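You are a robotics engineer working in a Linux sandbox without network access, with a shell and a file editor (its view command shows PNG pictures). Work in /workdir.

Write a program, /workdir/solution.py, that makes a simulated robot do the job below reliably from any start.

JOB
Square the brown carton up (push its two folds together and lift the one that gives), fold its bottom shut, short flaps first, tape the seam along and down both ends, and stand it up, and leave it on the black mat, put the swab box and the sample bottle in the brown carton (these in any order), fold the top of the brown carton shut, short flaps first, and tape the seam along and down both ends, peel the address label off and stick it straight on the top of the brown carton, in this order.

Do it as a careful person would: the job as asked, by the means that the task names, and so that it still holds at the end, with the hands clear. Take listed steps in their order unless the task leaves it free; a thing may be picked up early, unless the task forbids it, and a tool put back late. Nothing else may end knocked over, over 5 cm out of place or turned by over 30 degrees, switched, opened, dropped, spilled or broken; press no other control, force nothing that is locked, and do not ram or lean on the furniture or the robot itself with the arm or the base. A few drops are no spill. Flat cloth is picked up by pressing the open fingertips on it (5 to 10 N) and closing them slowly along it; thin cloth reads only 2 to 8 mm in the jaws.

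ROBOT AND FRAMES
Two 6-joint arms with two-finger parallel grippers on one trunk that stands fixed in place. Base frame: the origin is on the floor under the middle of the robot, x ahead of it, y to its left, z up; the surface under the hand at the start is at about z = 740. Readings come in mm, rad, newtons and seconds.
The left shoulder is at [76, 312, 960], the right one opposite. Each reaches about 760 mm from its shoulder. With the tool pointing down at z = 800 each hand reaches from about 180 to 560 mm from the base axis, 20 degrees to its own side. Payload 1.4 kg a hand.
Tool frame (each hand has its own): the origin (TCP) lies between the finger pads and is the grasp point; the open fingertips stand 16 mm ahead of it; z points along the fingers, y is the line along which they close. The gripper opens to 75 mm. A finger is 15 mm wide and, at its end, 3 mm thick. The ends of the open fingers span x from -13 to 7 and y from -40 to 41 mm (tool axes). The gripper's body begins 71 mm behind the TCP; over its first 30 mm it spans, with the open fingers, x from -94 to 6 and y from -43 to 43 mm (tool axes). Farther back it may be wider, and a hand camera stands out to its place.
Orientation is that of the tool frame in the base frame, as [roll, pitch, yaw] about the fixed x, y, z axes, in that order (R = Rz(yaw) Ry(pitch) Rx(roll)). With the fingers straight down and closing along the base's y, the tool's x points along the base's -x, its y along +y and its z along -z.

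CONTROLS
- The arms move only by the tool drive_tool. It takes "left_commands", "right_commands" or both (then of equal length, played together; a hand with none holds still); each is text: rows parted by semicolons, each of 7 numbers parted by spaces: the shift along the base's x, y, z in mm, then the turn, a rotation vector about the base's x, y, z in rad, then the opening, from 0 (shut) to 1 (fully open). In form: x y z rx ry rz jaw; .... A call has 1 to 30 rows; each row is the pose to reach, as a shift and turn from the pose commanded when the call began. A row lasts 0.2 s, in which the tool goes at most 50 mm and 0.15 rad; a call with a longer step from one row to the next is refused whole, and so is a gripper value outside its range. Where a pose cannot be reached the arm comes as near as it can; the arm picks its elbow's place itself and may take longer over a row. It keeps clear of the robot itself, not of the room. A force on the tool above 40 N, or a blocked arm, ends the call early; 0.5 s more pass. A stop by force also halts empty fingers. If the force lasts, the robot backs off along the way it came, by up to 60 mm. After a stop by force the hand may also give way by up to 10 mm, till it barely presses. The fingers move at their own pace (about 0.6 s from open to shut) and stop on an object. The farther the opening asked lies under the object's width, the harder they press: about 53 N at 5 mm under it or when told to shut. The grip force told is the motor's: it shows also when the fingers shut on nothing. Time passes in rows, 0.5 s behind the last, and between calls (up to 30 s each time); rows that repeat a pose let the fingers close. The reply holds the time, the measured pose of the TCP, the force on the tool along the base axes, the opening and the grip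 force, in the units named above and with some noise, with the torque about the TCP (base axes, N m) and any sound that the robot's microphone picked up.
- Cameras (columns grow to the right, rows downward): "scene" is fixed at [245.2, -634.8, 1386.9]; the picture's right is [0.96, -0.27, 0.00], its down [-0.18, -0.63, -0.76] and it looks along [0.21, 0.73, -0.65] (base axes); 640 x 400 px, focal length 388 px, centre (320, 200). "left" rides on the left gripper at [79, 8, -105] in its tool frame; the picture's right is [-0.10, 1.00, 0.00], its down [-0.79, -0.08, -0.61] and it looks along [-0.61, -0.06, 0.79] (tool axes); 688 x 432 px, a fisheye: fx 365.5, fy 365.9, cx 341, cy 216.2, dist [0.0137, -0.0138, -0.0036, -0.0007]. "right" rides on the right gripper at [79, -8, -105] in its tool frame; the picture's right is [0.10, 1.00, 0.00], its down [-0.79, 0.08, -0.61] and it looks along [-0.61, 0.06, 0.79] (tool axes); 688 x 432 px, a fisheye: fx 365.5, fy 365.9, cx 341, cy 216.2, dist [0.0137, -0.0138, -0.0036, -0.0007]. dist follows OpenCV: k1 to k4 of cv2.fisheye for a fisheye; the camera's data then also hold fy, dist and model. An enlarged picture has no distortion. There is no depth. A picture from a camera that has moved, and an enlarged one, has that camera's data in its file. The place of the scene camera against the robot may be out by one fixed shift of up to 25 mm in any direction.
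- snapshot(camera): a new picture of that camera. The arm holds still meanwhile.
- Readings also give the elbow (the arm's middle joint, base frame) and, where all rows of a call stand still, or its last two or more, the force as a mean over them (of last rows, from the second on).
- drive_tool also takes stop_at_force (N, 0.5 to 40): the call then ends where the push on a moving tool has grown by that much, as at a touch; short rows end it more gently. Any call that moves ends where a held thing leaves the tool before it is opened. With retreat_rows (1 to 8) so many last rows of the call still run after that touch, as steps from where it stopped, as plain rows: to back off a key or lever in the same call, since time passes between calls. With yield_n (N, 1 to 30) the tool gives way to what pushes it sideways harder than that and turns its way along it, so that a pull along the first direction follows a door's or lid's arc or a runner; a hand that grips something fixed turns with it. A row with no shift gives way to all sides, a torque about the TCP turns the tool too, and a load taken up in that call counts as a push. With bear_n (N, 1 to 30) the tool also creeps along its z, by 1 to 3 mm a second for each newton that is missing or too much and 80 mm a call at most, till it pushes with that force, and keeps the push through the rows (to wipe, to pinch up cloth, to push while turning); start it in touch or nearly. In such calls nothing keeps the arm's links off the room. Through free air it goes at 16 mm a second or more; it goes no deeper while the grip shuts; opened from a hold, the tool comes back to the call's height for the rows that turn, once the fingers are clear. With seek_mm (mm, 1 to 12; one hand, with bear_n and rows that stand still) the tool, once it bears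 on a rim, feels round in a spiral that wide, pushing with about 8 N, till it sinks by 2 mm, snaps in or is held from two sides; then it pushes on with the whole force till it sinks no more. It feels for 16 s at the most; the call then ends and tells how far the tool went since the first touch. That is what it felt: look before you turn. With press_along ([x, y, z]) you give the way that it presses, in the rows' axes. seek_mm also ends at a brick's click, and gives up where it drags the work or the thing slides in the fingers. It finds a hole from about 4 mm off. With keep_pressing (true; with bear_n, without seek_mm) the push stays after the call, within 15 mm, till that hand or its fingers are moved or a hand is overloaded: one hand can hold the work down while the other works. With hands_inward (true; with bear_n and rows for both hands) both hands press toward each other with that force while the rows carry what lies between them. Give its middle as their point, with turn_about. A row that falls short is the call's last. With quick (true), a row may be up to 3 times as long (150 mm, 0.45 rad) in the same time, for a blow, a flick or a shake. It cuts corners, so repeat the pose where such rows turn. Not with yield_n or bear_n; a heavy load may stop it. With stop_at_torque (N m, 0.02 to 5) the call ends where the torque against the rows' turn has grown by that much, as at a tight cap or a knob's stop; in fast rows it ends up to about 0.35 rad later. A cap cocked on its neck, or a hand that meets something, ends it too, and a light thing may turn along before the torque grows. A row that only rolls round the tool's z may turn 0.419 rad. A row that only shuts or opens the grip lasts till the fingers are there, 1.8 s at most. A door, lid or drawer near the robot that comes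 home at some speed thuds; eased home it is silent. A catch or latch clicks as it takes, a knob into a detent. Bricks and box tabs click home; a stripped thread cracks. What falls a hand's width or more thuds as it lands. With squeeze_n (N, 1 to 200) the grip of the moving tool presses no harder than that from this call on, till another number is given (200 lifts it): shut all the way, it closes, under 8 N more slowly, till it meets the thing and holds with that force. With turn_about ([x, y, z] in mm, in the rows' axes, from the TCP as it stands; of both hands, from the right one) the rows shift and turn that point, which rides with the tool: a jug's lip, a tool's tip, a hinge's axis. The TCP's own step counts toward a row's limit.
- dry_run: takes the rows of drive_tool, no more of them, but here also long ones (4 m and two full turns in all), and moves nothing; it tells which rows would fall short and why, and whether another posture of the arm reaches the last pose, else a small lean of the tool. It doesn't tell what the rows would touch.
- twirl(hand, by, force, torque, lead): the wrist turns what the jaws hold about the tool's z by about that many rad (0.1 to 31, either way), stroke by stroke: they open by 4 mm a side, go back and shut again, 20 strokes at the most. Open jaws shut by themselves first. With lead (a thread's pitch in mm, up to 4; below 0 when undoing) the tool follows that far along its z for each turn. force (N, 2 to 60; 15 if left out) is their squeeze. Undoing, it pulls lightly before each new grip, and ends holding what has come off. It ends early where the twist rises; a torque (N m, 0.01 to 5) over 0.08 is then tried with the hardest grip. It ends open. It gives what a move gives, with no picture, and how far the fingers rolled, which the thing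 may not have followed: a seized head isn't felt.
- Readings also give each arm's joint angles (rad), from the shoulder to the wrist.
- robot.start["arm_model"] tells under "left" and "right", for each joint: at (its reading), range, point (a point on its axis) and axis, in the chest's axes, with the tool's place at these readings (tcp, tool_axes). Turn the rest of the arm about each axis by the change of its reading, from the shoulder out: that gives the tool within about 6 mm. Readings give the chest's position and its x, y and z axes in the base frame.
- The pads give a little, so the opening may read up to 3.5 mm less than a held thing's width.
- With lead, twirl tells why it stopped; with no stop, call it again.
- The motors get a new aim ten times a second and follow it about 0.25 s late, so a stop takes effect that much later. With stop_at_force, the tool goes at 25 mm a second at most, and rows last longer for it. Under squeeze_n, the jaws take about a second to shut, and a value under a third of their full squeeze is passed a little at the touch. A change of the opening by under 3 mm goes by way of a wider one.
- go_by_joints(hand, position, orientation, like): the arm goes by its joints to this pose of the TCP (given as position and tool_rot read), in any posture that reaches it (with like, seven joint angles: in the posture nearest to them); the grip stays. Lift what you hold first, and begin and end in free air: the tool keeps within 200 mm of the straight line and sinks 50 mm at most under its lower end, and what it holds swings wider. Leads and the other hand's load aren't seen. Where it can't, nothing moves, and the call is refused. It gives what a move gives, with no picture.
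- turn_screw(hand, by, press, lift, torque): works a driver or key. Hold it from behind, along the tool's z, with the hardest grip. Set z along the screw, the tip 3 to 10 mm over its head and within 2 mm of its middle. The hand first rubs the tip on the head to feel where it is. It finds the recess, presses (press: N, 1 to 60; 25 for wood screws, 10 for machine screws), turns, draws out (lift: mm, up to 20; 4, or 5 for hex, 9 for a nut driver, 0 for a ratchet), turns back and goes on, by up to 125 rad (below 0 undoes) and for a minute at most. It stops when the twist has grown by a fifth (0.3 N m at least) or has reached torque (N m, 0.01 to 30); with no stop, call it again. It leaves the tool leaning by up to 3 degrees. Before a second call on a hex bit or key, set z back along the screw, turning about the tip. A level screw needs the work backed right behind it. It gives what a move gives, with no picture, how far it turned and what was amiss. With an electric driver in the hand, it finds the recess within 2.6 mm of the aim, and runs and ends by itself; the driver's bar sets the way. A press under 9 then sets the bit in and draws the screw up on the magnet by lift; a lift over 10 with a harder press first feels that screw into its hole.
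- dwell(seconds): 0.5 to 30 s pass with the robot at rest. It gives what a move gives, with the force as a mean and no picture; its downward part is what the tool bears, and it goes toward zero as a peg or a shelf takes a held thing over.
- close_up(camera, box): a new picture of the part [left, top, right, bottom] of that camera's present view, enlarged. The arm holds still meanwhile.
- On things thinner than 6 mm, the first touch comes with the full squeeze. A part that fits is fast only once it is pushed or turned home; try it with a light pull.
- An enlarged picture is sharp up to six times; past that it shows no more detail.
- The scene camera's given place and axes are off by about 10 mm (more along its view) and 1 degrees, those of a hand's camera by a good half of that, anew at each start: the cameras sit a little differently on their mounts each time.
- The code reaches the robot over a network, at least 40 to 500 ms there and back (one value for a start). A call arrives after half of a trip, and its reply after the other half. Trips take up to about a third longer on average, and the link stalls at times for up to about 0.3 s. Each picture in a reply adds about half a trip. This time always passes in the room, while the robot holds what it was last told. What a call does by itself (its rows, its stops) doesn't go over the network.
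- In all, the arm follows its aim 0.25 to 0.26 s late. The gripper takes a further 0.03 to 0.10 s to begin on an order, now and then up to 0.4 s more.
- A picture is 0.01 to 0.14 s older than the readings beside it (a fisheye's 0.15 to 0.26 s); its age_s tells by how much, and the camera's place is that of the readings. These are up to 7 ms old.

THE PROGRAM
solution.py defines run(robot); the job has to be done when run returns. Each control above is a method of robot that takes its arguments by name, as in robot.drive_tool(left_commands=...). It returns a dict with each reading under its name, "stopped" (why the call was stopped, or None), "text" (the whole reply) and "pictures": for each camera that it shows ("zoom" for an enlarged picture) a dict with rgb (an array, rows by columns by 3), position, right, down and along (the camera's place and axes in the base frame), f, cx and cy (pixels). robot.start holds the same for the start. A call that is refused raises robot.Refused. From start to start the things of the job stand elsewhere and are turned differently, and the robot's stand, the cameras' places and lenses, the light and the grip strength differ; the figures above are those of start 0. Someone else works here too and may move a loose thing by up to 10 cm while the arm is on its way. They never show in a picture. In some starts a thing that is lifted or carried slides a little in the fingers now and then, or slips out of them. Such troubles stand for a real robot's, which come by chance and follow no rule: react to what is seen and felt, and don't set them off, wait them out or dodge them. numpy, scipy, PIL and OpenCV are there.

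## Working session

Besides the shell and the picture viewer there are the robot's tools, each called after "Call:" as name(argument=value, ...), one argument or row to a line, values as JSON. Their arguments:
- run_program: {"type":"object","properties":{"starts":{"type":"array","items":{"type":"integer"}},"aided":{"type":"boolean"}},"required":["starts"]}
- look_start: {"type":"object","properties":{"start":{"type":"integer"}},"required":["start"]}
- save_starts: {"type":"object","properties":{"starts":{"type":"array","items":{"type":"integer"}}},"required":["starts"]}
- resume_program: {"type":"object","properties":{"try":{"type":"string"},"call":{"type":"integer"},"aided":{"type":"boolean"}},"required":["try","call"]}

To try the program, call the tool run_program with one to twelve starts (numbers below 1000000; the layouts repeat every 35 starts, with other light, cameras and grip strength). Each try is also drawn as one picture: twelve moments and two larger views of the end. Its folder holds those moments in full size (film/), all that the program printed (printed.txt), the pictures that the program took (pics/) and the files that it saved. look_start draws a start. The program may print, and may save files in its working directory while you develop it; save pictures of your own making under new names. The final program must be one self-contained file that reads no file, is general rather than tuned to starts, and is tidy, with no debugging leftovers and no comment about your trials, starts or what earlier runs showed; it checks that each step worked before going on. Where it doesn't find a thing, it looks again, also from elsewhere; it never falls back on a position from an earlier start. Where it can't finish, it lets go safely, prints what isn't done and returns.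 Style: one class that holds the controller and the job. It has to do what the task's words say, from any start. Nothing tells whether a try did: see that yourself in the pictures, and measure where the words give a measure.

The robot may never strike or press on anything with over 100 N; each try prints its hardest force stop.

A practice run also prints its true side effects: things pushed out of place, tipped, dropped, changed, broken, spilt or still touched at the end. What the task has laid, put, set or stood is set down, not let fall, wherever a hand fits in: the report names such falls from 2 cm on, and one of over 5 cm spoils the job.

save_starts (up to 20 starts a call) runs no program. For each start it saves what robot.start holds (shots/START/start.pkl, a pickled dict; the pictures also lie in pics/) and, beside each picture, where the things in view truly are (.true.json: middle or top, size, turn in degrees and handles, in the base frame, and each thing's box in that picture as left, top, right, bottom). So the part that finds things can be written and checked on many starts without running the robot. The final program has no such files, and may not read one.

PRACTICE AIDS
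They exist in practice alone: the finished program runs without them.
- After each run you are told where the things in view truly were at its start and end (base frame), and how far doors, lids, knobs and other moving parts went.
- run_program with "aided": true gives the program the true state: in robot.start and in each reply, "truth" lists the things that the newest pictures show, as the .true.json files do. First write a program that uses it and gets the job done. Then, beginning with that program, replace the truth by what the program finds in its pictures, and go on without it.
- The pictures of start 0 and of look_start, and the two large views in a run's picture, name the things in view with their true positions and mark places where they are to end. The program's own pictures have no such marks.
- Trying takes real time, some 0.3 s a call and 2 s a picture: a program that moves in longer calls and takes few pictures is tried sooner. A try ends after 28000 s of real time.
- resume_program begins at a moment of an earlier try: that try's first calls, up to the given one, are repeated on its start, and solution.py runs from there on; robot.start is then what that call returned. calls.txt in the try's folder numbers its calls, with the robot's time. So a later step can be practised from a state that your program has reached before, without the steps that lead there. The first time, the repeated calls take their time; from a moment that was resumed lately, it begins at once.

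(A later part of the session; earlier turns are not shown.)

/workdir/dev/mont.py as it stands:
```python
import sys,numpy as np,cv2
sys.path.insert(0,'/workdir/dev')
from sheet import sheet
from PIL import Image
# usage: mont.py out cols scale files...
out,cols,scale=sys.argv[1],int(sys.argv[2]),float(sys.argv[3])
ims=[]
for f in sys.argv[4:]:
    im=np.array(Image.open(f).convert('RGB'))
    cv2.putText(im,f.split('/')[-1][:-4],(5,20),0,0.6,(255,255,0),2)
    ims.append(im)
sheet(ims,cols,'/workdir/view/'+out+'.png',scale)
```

```bash
cd /workdir; cat src/d0_survey.py src/d6_load.py; cat src/b_things.py
```

```text
    # ------------------------------------------------------------------------- the survey

    def furnish(self, margin=0):
        """Places the furniture round the mat."""
        for name, corners in FURNITURE.items():
            middle, half, axes = solid(self.places["mat"], corners)
            self.solids[name] = [(middle, half + (margin, margin, 0), axes)]

    def survey(self):
        """Calibrates both arms on the flat carton and the mat."""
        for arm in self.arms.values():
            arm.fix, arm.apexes = NO_FIX, None
        self.solids = {}
        for heading in (0, 25, -25, None):
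            view = self.snap("right")
            flat = self.fit([view], SHAPES["flat"], (420, -50, 0), (250, 250, 90))[0]
            right, seen = fill([view], SHAPES["flat"], flat)
            if right > 0.75 and seen > 0.3:
                break
            if heading is None:
                raise RuntimeError("the flat carton is not in sight")
            self.travel("right", aim((280, -200 + 4 * heading, 990), rz(heading) @ ry(-12) @ DOWN, 1), hold=1)
        self.places["mat"], self.places["flat"], self.sightings = flat * (1, 1, 0), flat, []
        self.furnish(70)
        self.solids["things"] = [solid(flat * (1, 1, 0), block(600, 900, TABLE, 830))]
        views = []
        for hand in ("right", "left"):
            self.park(OTHER[hand])
            for count in range(9):
                view = self.peer(hand, at(self.places["flat"], 750 * Z), (330, 450), (45, 88), novelty=25)
                self.place_on_flat(view)
                views.append(view)
                if count >= 3:
                    self.find_apexes(hand, [view for view in views if view.hand == hand])
                if self.register(view, ["flat"], (14, 7, 4), (12, 3)):
                    self.places["flat"] = self.calibrate(self.places["flat"])
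                if self.arms[hand].apexes is not None:
                    break
        for view in views:
            view.eye = self.eye(view.hand, view.q)
        self.places["mat"] = self.find_mat(views, self.places["flat"] * (1, 1, 0))
        for _ in range(2):
            self.sightings = []
            placed = [view for view in views if self.register(view, ["mat", "flat"], (12, 6, 3), (6, 1.5))]
            if len(placed) < 5:
                raise RuntimeError("the mat's edges are not clear in the pictures")
            self.places["flat"] = self.sighted_flat = self.calibrate(self.places["flat"])
            for view in views:
                view.eye = self.eye(view.hand, view.q)
        self.furnish()
        self.places["flat"] = self.right_way_round(views, self.places["flat"])
        for hand, side in SIDES.items():
            views.append(self.look(hand, at(self.places["mat"], (40, 270 * side, 770))))
        for name, (_, middle, spread) in HAUNTS.items():
            self.note(name, self.fit(views, SHAPES[name], self.places["mat"] + middle, spread, 4000)[0])
        del self.solids["things"]
        self.note("carton", self.places["flat"], SHAPES["flat"][0][1])
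        self.places["carton"] = at(self.places["flat"], 70 * Y) + self.places["flat"] * Z
        self.views = views  # dev

    def find_mat(self, views, near):
        """The place where most of the mat's rim shows a step from dark to pale."""
        points, normals = RIMS["mat"][:2]
        darks = [evidence(view, "dark") for view in views]

        def score(places):
            sides = [at(places[:, None], points + off * normals) for off in (-7, 7)]
            total = 0
            for view, dark in zip(views, darks):
                inner, outer = (sample(dark, project(view.eye, side).clip(-1, WIDTH)) for side in sides)
                total = total + np.minimum(inner, -outer).clip(0).sum(1)
            return total

        return climb(score, near, (130, 130, 3), self.rng, 2500)[0]

    @staticmethod
    def right_way_round(views, flat):
        """Of the flat carton's two headings, the one that has the slots between its upper flaps at its left."""
        def slots(place):
            lines = grid(np.arange(22, 39, 2), np.r_[-112:-59:4, 60:113:4], [751])[:, (1, 0, 2)].reshape(9, -1, 3)
            depth = 0
            for view in views:
                pixels = project(view.eye, at(place, lines)).clip(-1, WIDTH)
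                clear = sample(view.hidden.astype(np.float32), pixels).max(0) == 0
                light = sample(view.tones[2].astype(np.float32), pixels)[:, clear].sum(1)
                depth += np.median(light) - light.min()
            return depth

        return max((vec(*flat[:2], wrap(flat[2] + turn)) for turn in (0, 180)), key=slots)

    def place_on_flat(self, view):
        """Turns a picture's camera pose until the flat carton's silhouette fits."""
        local = (at(self.places["flat"], SHAPES["flat"][0][1]) - view.eye[0]) @ view.eye[1]
        toward = unit(local.mean(0))

        def score(changes):
            moved = (local - changes[:, None, 3:] * toward) @ spin(changes[:, :3])
            return cover(view, "brown", project((ZERO, np.eye(3)), moved[:, None]))

        change = climb(score, np.zeros(4), (10, 10, 10, 30), self.rng)[0]
        view.sums.clear()
        view.eye = view.eye[0] + view.eye[1] @ toward * change[3], view.eye[1] @ spin(change[:3])

    # ------------------------------------------------------------------------- filling

    @staticmethod
    def stowing(name, place, pitch, low, high):
        """The way of the left hand with a thing, from above the carton's flaps down to its floor."""
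        if name == "box":
            stages = ((6, 980, high), (14, 886, (low + high) / 2), (22, 826, low), (22, 786, low))
            return [on(place, vec(x, 1.2 * pitch, z + 0.1 * low), ry(-tilt) @ rz(-90) @ leaning(1, pitch, 0), point=ZERO)
                    for x, z, tilt in stages]
        stages = ((-20, 1008, 1), (-28, 919, 0.5), (-35, 874, 0), (-35, 824, 0))
        return [on(place, vec(x, 0, z), leaning(1, pitch + share * (high - pitch), 0), point=ZERO)
                for x, z, share in stages]

    def stowing_leeway(self, name, *settings):
        return 4.5 * np.min([self.joints("left", target)[1] for target in self.stowing(name, *settings)], 0)

    def loading_leeway(self, x, y, yaw):
        """How well the carton stands there to be filled: free, on the mat, and within the left hand's reach."""
        site, mat = vec(x, y, yaw), self.places["mat"]
        overhang = np.maximum(mat[0] - 66 - x, y - mat[1] - 85)
        return np.min([self.site_leeway(site) - 5, self.stowing_leeway("box", site, 0, 18, 34), 25 - 0.6 * overhang,
                       self.stowing_leeway("bottle", site, 10, 0, 34)], 0)

    def loading_site(self):
        """The nearest place that suits the filling, and its leeway."""
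        mat = self.places["mat"]
        return self.choose(self.loading_leeway, self.places["carton"], (mat[0] - 90, mat[1] - 85, -12),
                           (mat[0] + 66, mat[1] + 120, 8), 32)

    def bring_to_loading_site(self):
        site, best = self.loading_site()
        self.trace("plan", "load", site, best, self.places["carton"], self.loading_leeway(*self.places["carton"]))

        def loadable():
            place = self.places["carton"]
            return self.loading_leeway(*place) > min(8, best - 6) and (np.abs(place - site) < (35, 35, 10)).all()

        self.slide(site, TALL, (3, 4, 2), loadable)

    def plan_grip(self, name, free):
        """The left hand's grip on the box or the bottle, and its leeway; unless free, one that suits the carton."""
        place, (off, height) = self.places[name], HANDLES[name]
        toward = wrap(atan(place[1] - 300, place[0] - 60) - place[2])

        def grip(heading, pitch, lean, along):
            return vec(along * cos(heading), along * sin(heading), height), rz(heading) @ leaning(1, pitch, lean)

        def plan(heading, pitch, turn, lean, along):
            return self.choose(lambda *settings: self.grasp_leeway("left", name, place, *grip(*settings)),
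                               (heading, pitch, 0, off), (heading - turn, 0, -lean, off - 1.8 * along),
                               (heading + turn, 60 if free else 12, lean, off + along), 12)

        if name == "bottle":
            plans = [plan(toward, 10, 100, 0, 0)]
        else:
            plans = [plan(heading, 0, 0, 16 * free, 26 * free)
                     for heading in sorted((0, 180), key=lambda heading: abs(wrap(heading - toward)))]
        settings, leeway = max(plans, key=lambda plan: min(plan[1], 10))
        self.trace("plan", name, free, settings, leeway)
        return grip(*settings), leeway

    def fetch(self, *names):
        """Moves to a handier spot what stands on the mat, or cannot be gripped upright where it stands."""
        for name in names:
            self.find("left", name)
            on_mat = (2 * np.abs(self.places[name] - self.places["mat"])[:2] < MAT_SIZE).all()
            if on_mat or self.plan_grip(name, False)[1] < 3:
                self.pick("left", name, lambda: self.plan_grip(name, True)[0])
                self.put("left", self.near_spot())

    def inside(self, name):
        """Looks down into the carton; tells whether the thing's colour shows there."""
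        place = self.places["carton"]
        view = self.look("left", at(place, 790 * Z), distance=(300, 400), steep=(76, 88))
        opening = project(view.eye, at(place, block(140, 200, BOTTOM, BOTTOM)[:4])).astype(np.int32)
        within = cv2.fillConvexPoly(np.zeros((HEIGHT, WIDTH), np.uint8), opening, 1) > 0
        count = (evidence(view, "green" if name == "box" else "shaded blue")[within] > 0).sum()
        self.trace("inside", [view], [("brown", TALL, 1)], place, count)
        return count > 150

    def stow(self, name):
        """Puts a thing down in the carton."""
        if name not in self.solids and self.inside(name):
            return
        self.bring_to_loading_site()
        self.fetch(name)
        self.pick("left", name, lambda: self.plan_grip(name, False)[0], -2)
        place, pitch = self.places["carton"], np.degrees(np.arcsin(-self.arms["left"].held[2][2, 0]))
        tilts, leeway = self.choose(lambda *tilts: self.stowing_leeway(name, place, pitch, *tilts),
                                    (10, 20), (8, 10), (22, 40))
        self.trace("plan", tilts, leeway)
        way = self.stowing(name, place, pitch, *tilts)
        self.travel("left", way[0])
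        for target in way[:3]:
            self.reach(15, 3, left=target)
            self.trace("stow")
        self.lower("left", shifted(way[3], 2 * Z))
        self.trace("down", self.lag("left"))
        self.release("left", 0.72 if name == "box" else 0.66)
        self.move(15, 1, left=way[2::-1])
        self.trace("out")
        if not self.inside(name):
            raise RuntimeError("the %s is not in the carton" % name)

    def near_spot(self):
        """A free spot for what the left hand holds, where it can be taken again with an upright grip."""
        mat, (name, point, R) = self.places["mat"], self.arms["left"].held
        upright = rz(atan(R[1, 1], R[0, 1]) - 90) @ leaning(1, 8, 0)

        def leeway(x, y, yaw):
            place = vec(x, y, yaw)
            return np.min([self.free_spot(name, place) - 10]
                          + [self.grasp_leeway("left", name, place, point, axes) for axes in (R, upright)], 0)

        spot, leeway = self.choose(leeway, (430, mat[1] + 305, 0), (280, mat[1] + 245, -180), (520, mat[1] + 340, 180))
        self.trace("plan", spot, leeway)
        return spot

# ----------------------------------------------------------------------------- the things

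TABLE, MAT_TOP = 740.0, 742.0
MAT_SIZE, FLAT_SIZE = (290, 390), (241, 342)
RIMS = {"mat": (*rim(*MAT_SIZE, MAT_TOP), "dark", 1.2), "flat": (*rim(*FLAT_SIZE, 751), "brown", 3.5)}
PLATFORM = solid(ZERO, block(336, 880, 800, 868))
FURNITURE = {  # round the mat
    "rack": block(600, 600, 0, 2000, 355, 680),
    "leaflet": block(300, 500, TABLE, 1010, 370, 0),
    "wall": block(300, 3000, 0, 2000, 520, 0),
    "towel": block(190, 400, TABLE, 798, -25, -615),
    "clutter": block(300, 300, TABLE, 800, 220, -650),
}
END, SIDE, BOARD, FLAP = 103.5, 73.5, 3.5, 70.0  # the carton's half length, half width, board and flaps
BOTTOM, TOP = 916.0, 848.0  # the height of its shut flaps when it stands upside down, and upright
TALL, SHUT = (block(2 * SIDE, 2 * END, MAT_TOP, top) for top in (BOTTOM, TOP))
LYING = block(174, 2 * END, MAT_TOP, 889)
LABEL_SIZE, FEEDER_EDGE = (114, 76), -33


def flapped(top, angles):
    """The standing carton's body and its upper flaps (near, far, left, right), bent in by these angles."""
    parts = [block(2 * SIDE, 2 * END, MAT_TOP, top - 1)]
    for angle, out, far, half in zip(angles, (-X, X, Y, -Y), (71.5, 71.5, 101.5, 101.5), (END, END, 70, 70)):
        plate = block(BOARD, 2 * half, 0, FLAP) @ back(rz(atan(out[1], out[0])) @ ry(-angle))
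        parts.append(plate + far * out + (top - 2) * Z)
    return np.array(parts)


SHAPES = {
    "flat": [("brown", block(*FLAT_SIZE, 745, 751), 1)],
    "box": [("green", block(105, 45, TABLE, 780), 1)],
    "bottle": [("blue", drum(19, 798, 814), 1)],
    "gun": [("gaudy", block(120, 22, 755, 783, -93, -17), 1), ("gaudy", drum(55, 745, 795, 37, 7.5), 1)],
    "label": [("white", block(*LABEL_SIZE, 815, 815), 1), ("dark", block(118, 120, TABLE, 814, 26), 1),
              ("dark", block(*LABEL_SIZE, 815, 815), -2)],
}
BUTT_END = [("gaudy", block(24, 20, 783, 783, x, -17), weight) for x, weight in ((-141, 10), (-165, -10))]
HAUNTS = {  # the hand that handles a thing, and the middle and spread of its places round the mat
    "gun": ("right", (50, -320, 0), (170, 130, 180)),
    "box": ("left", (0, 240, 0), (230, 160, 90)),
    "bottle": ("left", (20, 210, 0), (250, 190, 0)),
    "label": ("left", (130, 270, 0), (130, 110, 50)),
}
BULK = {
    "label": [block(118, 120, TABLE, 816, 26), block(*LABEL_SIZE, 811, 816)],
    "box": [SHAPES["box"][0][1]],
    "bottle": [drum(23, TABLE, 814)],
    "gun": [block(130, 24, TABLE, 785, -88, -17), block(112, 112, TABLE, 798, 37, 7.5),
            block(65, 48, TABLE, 798, 122, -40)],
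}
BALLS = {  # balls that fill the things that are carried
    "gun": np.array([(x, -17, 769, 17) for x in range(-140, -30, 20)] + [(105, -30, 769, 22)]
                    + [(37 + 30 * cos(a), 7.5 + 30 * sin(a), 769, 30) for a in range(0, 360, 45)]
                    + [(141, -50, z, 12.5) for z in (754, 769, 784)] + [(125, -30, z, 7) for z in (749, 769, 789)]),
    "box": grid((-32, 0, 32), [0], [760], [29]),
    "bottle": grid([0], [0], (764, 792), [28]),
}
GRIPS = {  # the fingers' least opening before the grip, their squeeze, and the widths that they may then read
    "gun": (0.7, 200, (15, 27)), "box": (0.8, 25, (36, 54)), "bottle": (0.75, 25, (32, 41)),
}
SQUARING_HANDS = (0, 0, 30, 28), (-40, 0, 23, 16), (40, 25, 35, 30)  # liked, least and most
HANDLES = {"box": (12, 775), "bottle": (0, 816)}  # the box is held off centre, to lie clear of the right flap
BUTT, NECK = vec(-75, -17, 766), vec(-52, -17, 766)  # where the gun's handle is gripped
HOLDS = (-18, 30, -35, 40, -15), (-5, -5, -30, 39, 38)  # settings that often suit the left hand on the carton
PRESSES = 9, 12, 15  # of the roller on the seam, try by try
GUN_WEIGHT, GUN_BALANCE = 4.3, vec(10, -5, 769)
ROLLER, ROLLER_RADIUS = vec(141, -50, 769), 12.5


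def by_the_neck(turn=0.0, shift=0.0):
    """The TCP and the tool's axes in the gun's frame, the gun being turned about the jaws and shifted along the fingers."""
    R = rz(180) @ DOWN @ ry(-turn)
    return NECK - shift * R[..., 2], R


def cargo(name, point, R):
    """The balls of a thing in the frame of the tool that grips it."""
    return np.c_[(BALLS[name][:, :3] - point) @ R, BALLS[name][:, 3]]


def lying_tube(angle):
    """Corners of the carton opened by that angle, about the middle of the long wall that it lies on."""
    lean, rise = 140 * cos(angle), 140 * sin(angle) + 2 * BOARD
    ring = ((-END, 0 * rise), (END, 0 * rise), (END - lean, rise), (-END - lean, rise))
    return np.stack([vec(x, y, MAT_TOP + z) for x in (-120.5, 120.5) for y, z in ring], -2)


def standing_tube(angle):
    """Corners of the same when it stands on its top flaps, about its middle."""
    return np.stack([vec(x * sin(angle), y - x * cos(angle), z)
                     for x, y, z in block(2 * SIDE, 2 * END, MAT_TOP, 983)], -2)


def holding(place, top, x, y, heading, pitch, roll):
    """The shut left hand on the carton's top."""
    return on(place, vec(x, y, top), rz(heading) @ leaning(1, pitch, 0) @ rz(roll), 0)


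def pinch(place, side, point, pitch, off=0, force=0):
    """A shut hand on an end wall of the carton, which it touches with one corner only, so that the carton can pivot."""
    R = leaning(side, pitch, 38) @ rz(-20 * side)
    return on(place, point + side * (END + off) * Y, R, 0, -side * force * Y, CORNER)
```

```bash
cd /workdir; cat src/d2_pick.py; ls runs/106_start130; python3 dev/mont.py a 2 1 runs/106_start130/v0[1-6]*
```

```text
    # ------------------------------------------------------------------------- picking and placing

    def locate(self, hand, name):
        """Finds a thing anew in the hand's view, or else from elsewhere; tells whether the hand is still over it."""
        before, view = self.places[name], self.snap(hand)
        turn, shape = HAUNTS[name][2][2], SHAPES[name]

        def likely(places):
            """A thing is not seen in or behind the carton, and is sooner near where it was than far off."""
            sight = np.linspace(view.eye[0], at(places, shape[:2][-1][1].mean(0)), 12, axis=1)
            points = np.hstack([sight] + [at(places[:, None], corners) for _, corners, _ in shape[:2]])
            return (box_gap(points, -10, self.solids["carton"]) > 0) / (1 + norm((places - before)[:, :2]) / 1000)

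        for count, spread in enumerate((130, 150, 300, 450)):
            for far, enough in ((25, 0.68), (spread, 0.58), (15, 0.5)):
                place = self.fit([view], shape, before, (far, far, turn if far == spread else turn / 8), 2000, likely)[0]
                right, seen = fill([view], shape[:2], place)
                self.trace("locate " + name, [view], name, place, place - before, right, seen)
                if right > enough and seen > 0.3:
                    if name == "gun" and view.eye[1][:, 2] @ rz(place[2]) @ X < 0:
                        place = self.fit([view], shape + BUTT_END, place, (14, 6, 4), 500)[0]
                    self.note(name, place)
                    return count == 0 and (np.abs(place - before) < (20, 20, 12)).all()
            view = self.look(hand, at(before, 770 * Z), novelty=25)
        raise RuntimeError("the %s is not in sight" % name)

    def find(self, hand, name):
        """Looks for a thing if it has slipped out of the hand."""
        if name not in self.solids:
            self.peer(hand, at(self.places[name], 770 * Z))
            self.locate(hand, name)

    def pick(self, hand, name, plan, tightest=-8):
        """Picks a thing up; the plan gives the TCP and the tool's axes in the thing's frame."""
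        narrow, squeeze, (least, most) = GRIPS[name]
        self.park(OTHER[hand])
        self.find(hand, name)
        for count in range(8):
            point, R = plan()
            leeway = self.grasp_leeway(hand, name, self.places[name], point, R)
            opening = narrow + np.clip((leeway - 4) / 37.5, 0, 0.2)
            if leeway < tightest:
                if count > 2:
                    raise RuntimeError("there is no room to grip the %s" % name)
                self.look(hand, at(self.places[name], 770 * Z), steep=(60, 88), novelty=25)
                self.locate(hand, name)
                continue

            def grasp(height):
                return over(on(self.places[name], point, R, opening, point=ZERO), SIDES[hand], height)

            self.travel(hand, grasp(100), hold=1)
            if not self.locate(hand, name):
                continue
            self.reach(within=3, **{hand: grasp(48)})
            if not self.locate(hand, name):
                continue
            self.reach(within=2.5, **{hand: grasp(36)})
            self.reach(9, 2.5, **{hand: grasp(0)})
            width = self.grip(hand, 0, squeeze)
            self.trace("grip " + name, width, leeway)
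            if least < width < most:
                self.take(hand, name, point, R)
                lifts = 33 * Z + np.vstack([ZERO, rz(np.arange(0, 360, 45)) @ (20 * X)])
                q, slack = self.joints(hand, shifted(grasp(0), lifts))
                best = (np.minimum(self.room(hand, q), 10) + 30 * np.minimum(slack, 0)).argmax()
                self.move(12, **{hand: shifted(grasp(0), lifts[best], 0)})
                return
            self.grip(hand, opening)
            self.move(**{hand: grasp(60)})
        raise RuntimeError("the %s cannot be gripped" % name)

    def take(self, hand, name, point, R):
        """From now on the thing counts as a part of the hand."""
        arm = self.arms[hand]
        arm.held, arm.cargo = (name, point, R), cargo(name, point, R)
        arm.weight, arm.balance = GUN_WEIGHT * (name == "gun"), (GUN_BALANCE - point) @ R
        arm.sag = np.interp(arm.weight * norm(arm.balance), (300, 360), (0, 0.27))  # by so much a mm of its length
        self.solids.pop(name, None)
        self.homes.setdefault(name, self.places[name])

    def see_gun(self):
        """Sees with the left camera how the gun, held by its neck, has shifted and turned in the fingers."""
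        view = self.look("left", self.where("right", 130 * X), distance=(280, 400), steep=(25, 50), inward=(60, 110))
        pose, (point, R) = self.pose("right"), by_the_neck()

        def parts(x):
            return [pose.p + ((corners - point) @ R @ back(ry(x[..., 3])) + x[..., None, :3]) @ pose.R.T
                    for _, corners, _ in SHAPES["gun"]]

        found = climb(lambda x: sum(cover(view, "gaudy", project(view.eye, part)[:, None]) for part in parts(x)),
                      np.zeros(4), (15, 8, 15, 35), self.rng)[0]
        share = fill([view], [("gaudy", parts(found)[1], 1)], ZERO)[0]
        self.trace("held gun", [view], [("gaudy", part, 1) for part in parts(found)], ZERO, found, share)
        if share < 0.6:
            raise RuntimeError("the tape gun is not in the hand")
        return found

    def lower(self, hand, target):
        """Lowers the held thing until it stands, which comes early if it has slid in the fingers."""
        for height in (36, 29, 22, 15, 9, 3, -2):
            self.move(6, 1, **{hand: shifted(target, height * Z)})
            lag = self.lag(hand, ZERO)[2]
            if lag < -8:
                self.trace("plan", "lower", height, lag)
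                self.move(6, 1, **{hand: shifted(target, (height - lag - 4) * Z)})
                return

    def release(self, hand, jaw):
        arm = self.arms[hand]
        arm.held, arm.cargo, arm.weight, arm.sag = None, np.zeros((0, 4)), 0, 0
        if hand == "right":
            self.seat = by_the_neck()
        self.drive({hand: [self.order(hand, arm.goal)]}, {hand: [arm.jaw]}, 1)
        self.grip(hand, jaw)

    def put(self, hand, place):
        """Sets what the hand holds down as it was gripped; if it has turned in the fingers, the table turns it back."""
        (name, point, R), balls = self.arms[hand].held, self.arms[hand].cargo
        target = on(place, point, R, point=ZERO)
        sunk = max(0, TABLE - 9 - ((point + balls[:, :3] @ R.T)[:, 2] - balls[:, 3]).min())
        hover = over(shifted(target, (35 + sunk) * Z), SIDES[hand], 25)
        self.travel(hand, hover)
        self.reach(within=4, **{hand: hover})
        self.lower(hand, target)
        self.release(hand, GRIPS[name][0])
        self.move(20, **{hand: [shifted(target, 30 * Z), over(target, SIDES[hand], 70)]})
        self.note(name, place)
        self.trace("put " + name, place)

    def grasp_leeway(self, hand, name, place, point, R):
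        grasp = on(place, point, R, GRIPS[name][0], point=ZERO)
        return self.leeway({hand: [grasp, shifted(grasp, 35 * Z), over(grasp, SIDES[hand], 100)]}, [name])

    def free_spot(self, name, place):
        """The gap that a thing at these places has to all else, and to the table's edges."""
        mat, balls = self.places["mat"], BALLS[name]
        gap = box_gap(at(place[..., None, :], balls[:, :3]), balls[:, 3], self.obstacles([name]))
        return np.minimum(gap, np.minimum(place[..., 0] - mat[0] + 125, mat[1] + 345 - place[..., 1]))

    def plan_stage(self, grips, reserved):
        """A spot near the gun's own, out of the carton's way, that suits these grips; and their leeway."""
        mat, home = self.places["mat"], self.homes.get("gun", self.places["gun"])
        self.solids["reserved"] = [solid(site, block(2 * SIDE, 2 * END, TABLE, top + 40))
                                   for top, site in self.sites.items()] + list(reserved)

        def leeway(x, y, yaw):
            place = vec(x, y, yaw)
            return np.min([self.free_spot("gun", place)]
                          + [self.grasp_leeway("right", "gun", place, *grip) for grip in grips], 0)

        plans = [self.choose(leeway, (*home[:2], 60 * way), (mat[0] - 90, mat[1] - 480, 65 * way - 65),
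                             (mat[0] + 190, mat[1] - 200, 65 * way + 65), 22, True) for way in (1, -1)]
        del self.solids["reserved"]
        self.trace("plan", *plans)
        return max(plans, key=lambda plan: min(plan[1], 20))

    def gun_grip(self, *places):
        """A grip on the gun's handle, best on its butt, that suits where it lies and these places; and its leeway."""
        def plan(point, heading, most):
            def grip(pitch, lean):
                return point, rz(heading) @ leaning(-1, pitch, lean)

            def leeway(*settings):
                return np.min([self.grasp_leeway("right", "gun", place, *grip(*settings))
                               for place in (self.places["gun"], *places)], 0)

            settings, gap = self.choose(leeway, (0, 0), -most, most, 15)
            self.trace("plan", "gun grip", heading, settings, gap)
            return grip(*settings), gap

        plans = []
        for point, heading, *most in ((BUTT, 0, 55, 0), (NECK, 180, 15, 0), (BUTT, 0, 55, 25), (NECK, 180, 15, 25)):
            plans.append(plan(point, heading, np.array(most)))
            if plans[-1][1] > 2:
                break
        return max(plans, key=lambda plan: plan[1])

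    def stage_gun(self, *grips, reserved=()):
        """Turns the gun round on the table, so that the hand can take it with these grips."""
        self.pick("right", "gun", lambda: self.gun_grip()[0])
        self.stage = self.plan_stage([self.arms["right"].held[1:], *grips], reserved)[0]
        self.put("right", self.stage)

    def take_gun(self, top):
        """Brings the gun to the carton's right end; if it slides more than the arm can make up for, grips it anew."""
        place = self.places["carton"]
        ready, least = self.roller(-END - 45, top - 50, 62), min(4, self.taping_reach(top, place)[1] - 3)
        for tolerance in (2, 4, 6, 8, 12):
            self.find("right", "gun")
            if self.grasp_leeway("right", "gun", self.places["gun"], *by_the_neck()) < -5:
                self.stage_gun(by_the_neck())
            self.pick("right", "gun", by_the_neck)
            self.travel("right", ready, hold=1)
            along, _, across, turn = self.see_gun()
            self.arms["right"].cargo = cargo("gun", *by_the_neck(turn, across))
            for left_over in np.linspace(0, turn, 7):
                self.seat = by_the_neck(turn - left_over, across - 193 * sin(left_over))
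                if self.taping_reach(top, place)[1] > least:
                    break
            if abs(along - 5) < 13 and abs(left_over) < tolerance:
                return
            self.put("right", self.stage)
        raise RuntimeError("the tape gun keeps sliding in the fingers")

    def return_gun(self):
        home = self.homes["gun"]
        self.find("right", "gun")
        if self.gun_grip(home)[1] < -4:
            self.stage_gun((BUTT, DOWN))
        self.pick("right", "gun", lambda: self.gun_grip(home)[0])
        self.put("right", home)
        self.locate("right", "gun")
        off = self.places["gun"] - home
        if norm(off[:2]) > 25 or abs(wrap(off[2])) > 15:
            raise RuntimeError("the tape gun is not back in its place")

calls.txt
film
film.png
k01_locate_bottle.pkl
k02_locate_bottle.pkl
k03_locate_bottle.pkl
k04_locate_bottle.pkl
k05_locate_bottle.pkl
k06_locate_bottle.pkl
k07_locate_bottle.pkl
k08_locate_bottle.pkl
k09_locate_bottle.pkl
k10_locate_bottle.pkl
k11_locate_bottle.pkl
k12_locate_bottle.pkl
log.txt
pics
printed.txt
solution.py
step0.pkl
survey.jpg
v01_locate_bottle.jpg
v02_locate_bottle.jpg
v03_locate_bottle.jpg
v04_locate_bottle.jpg
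v05_locate_bottle.jpg
v06_locate_bottle.jpg
v07_locate_bottle.jpg
v08_locate_bottle.jpg
v09_locate_bottle.jpg
v10_locate_bottle.jpg
v11_locate_bottle.jpg
v12_locate_bottle.jpg
```

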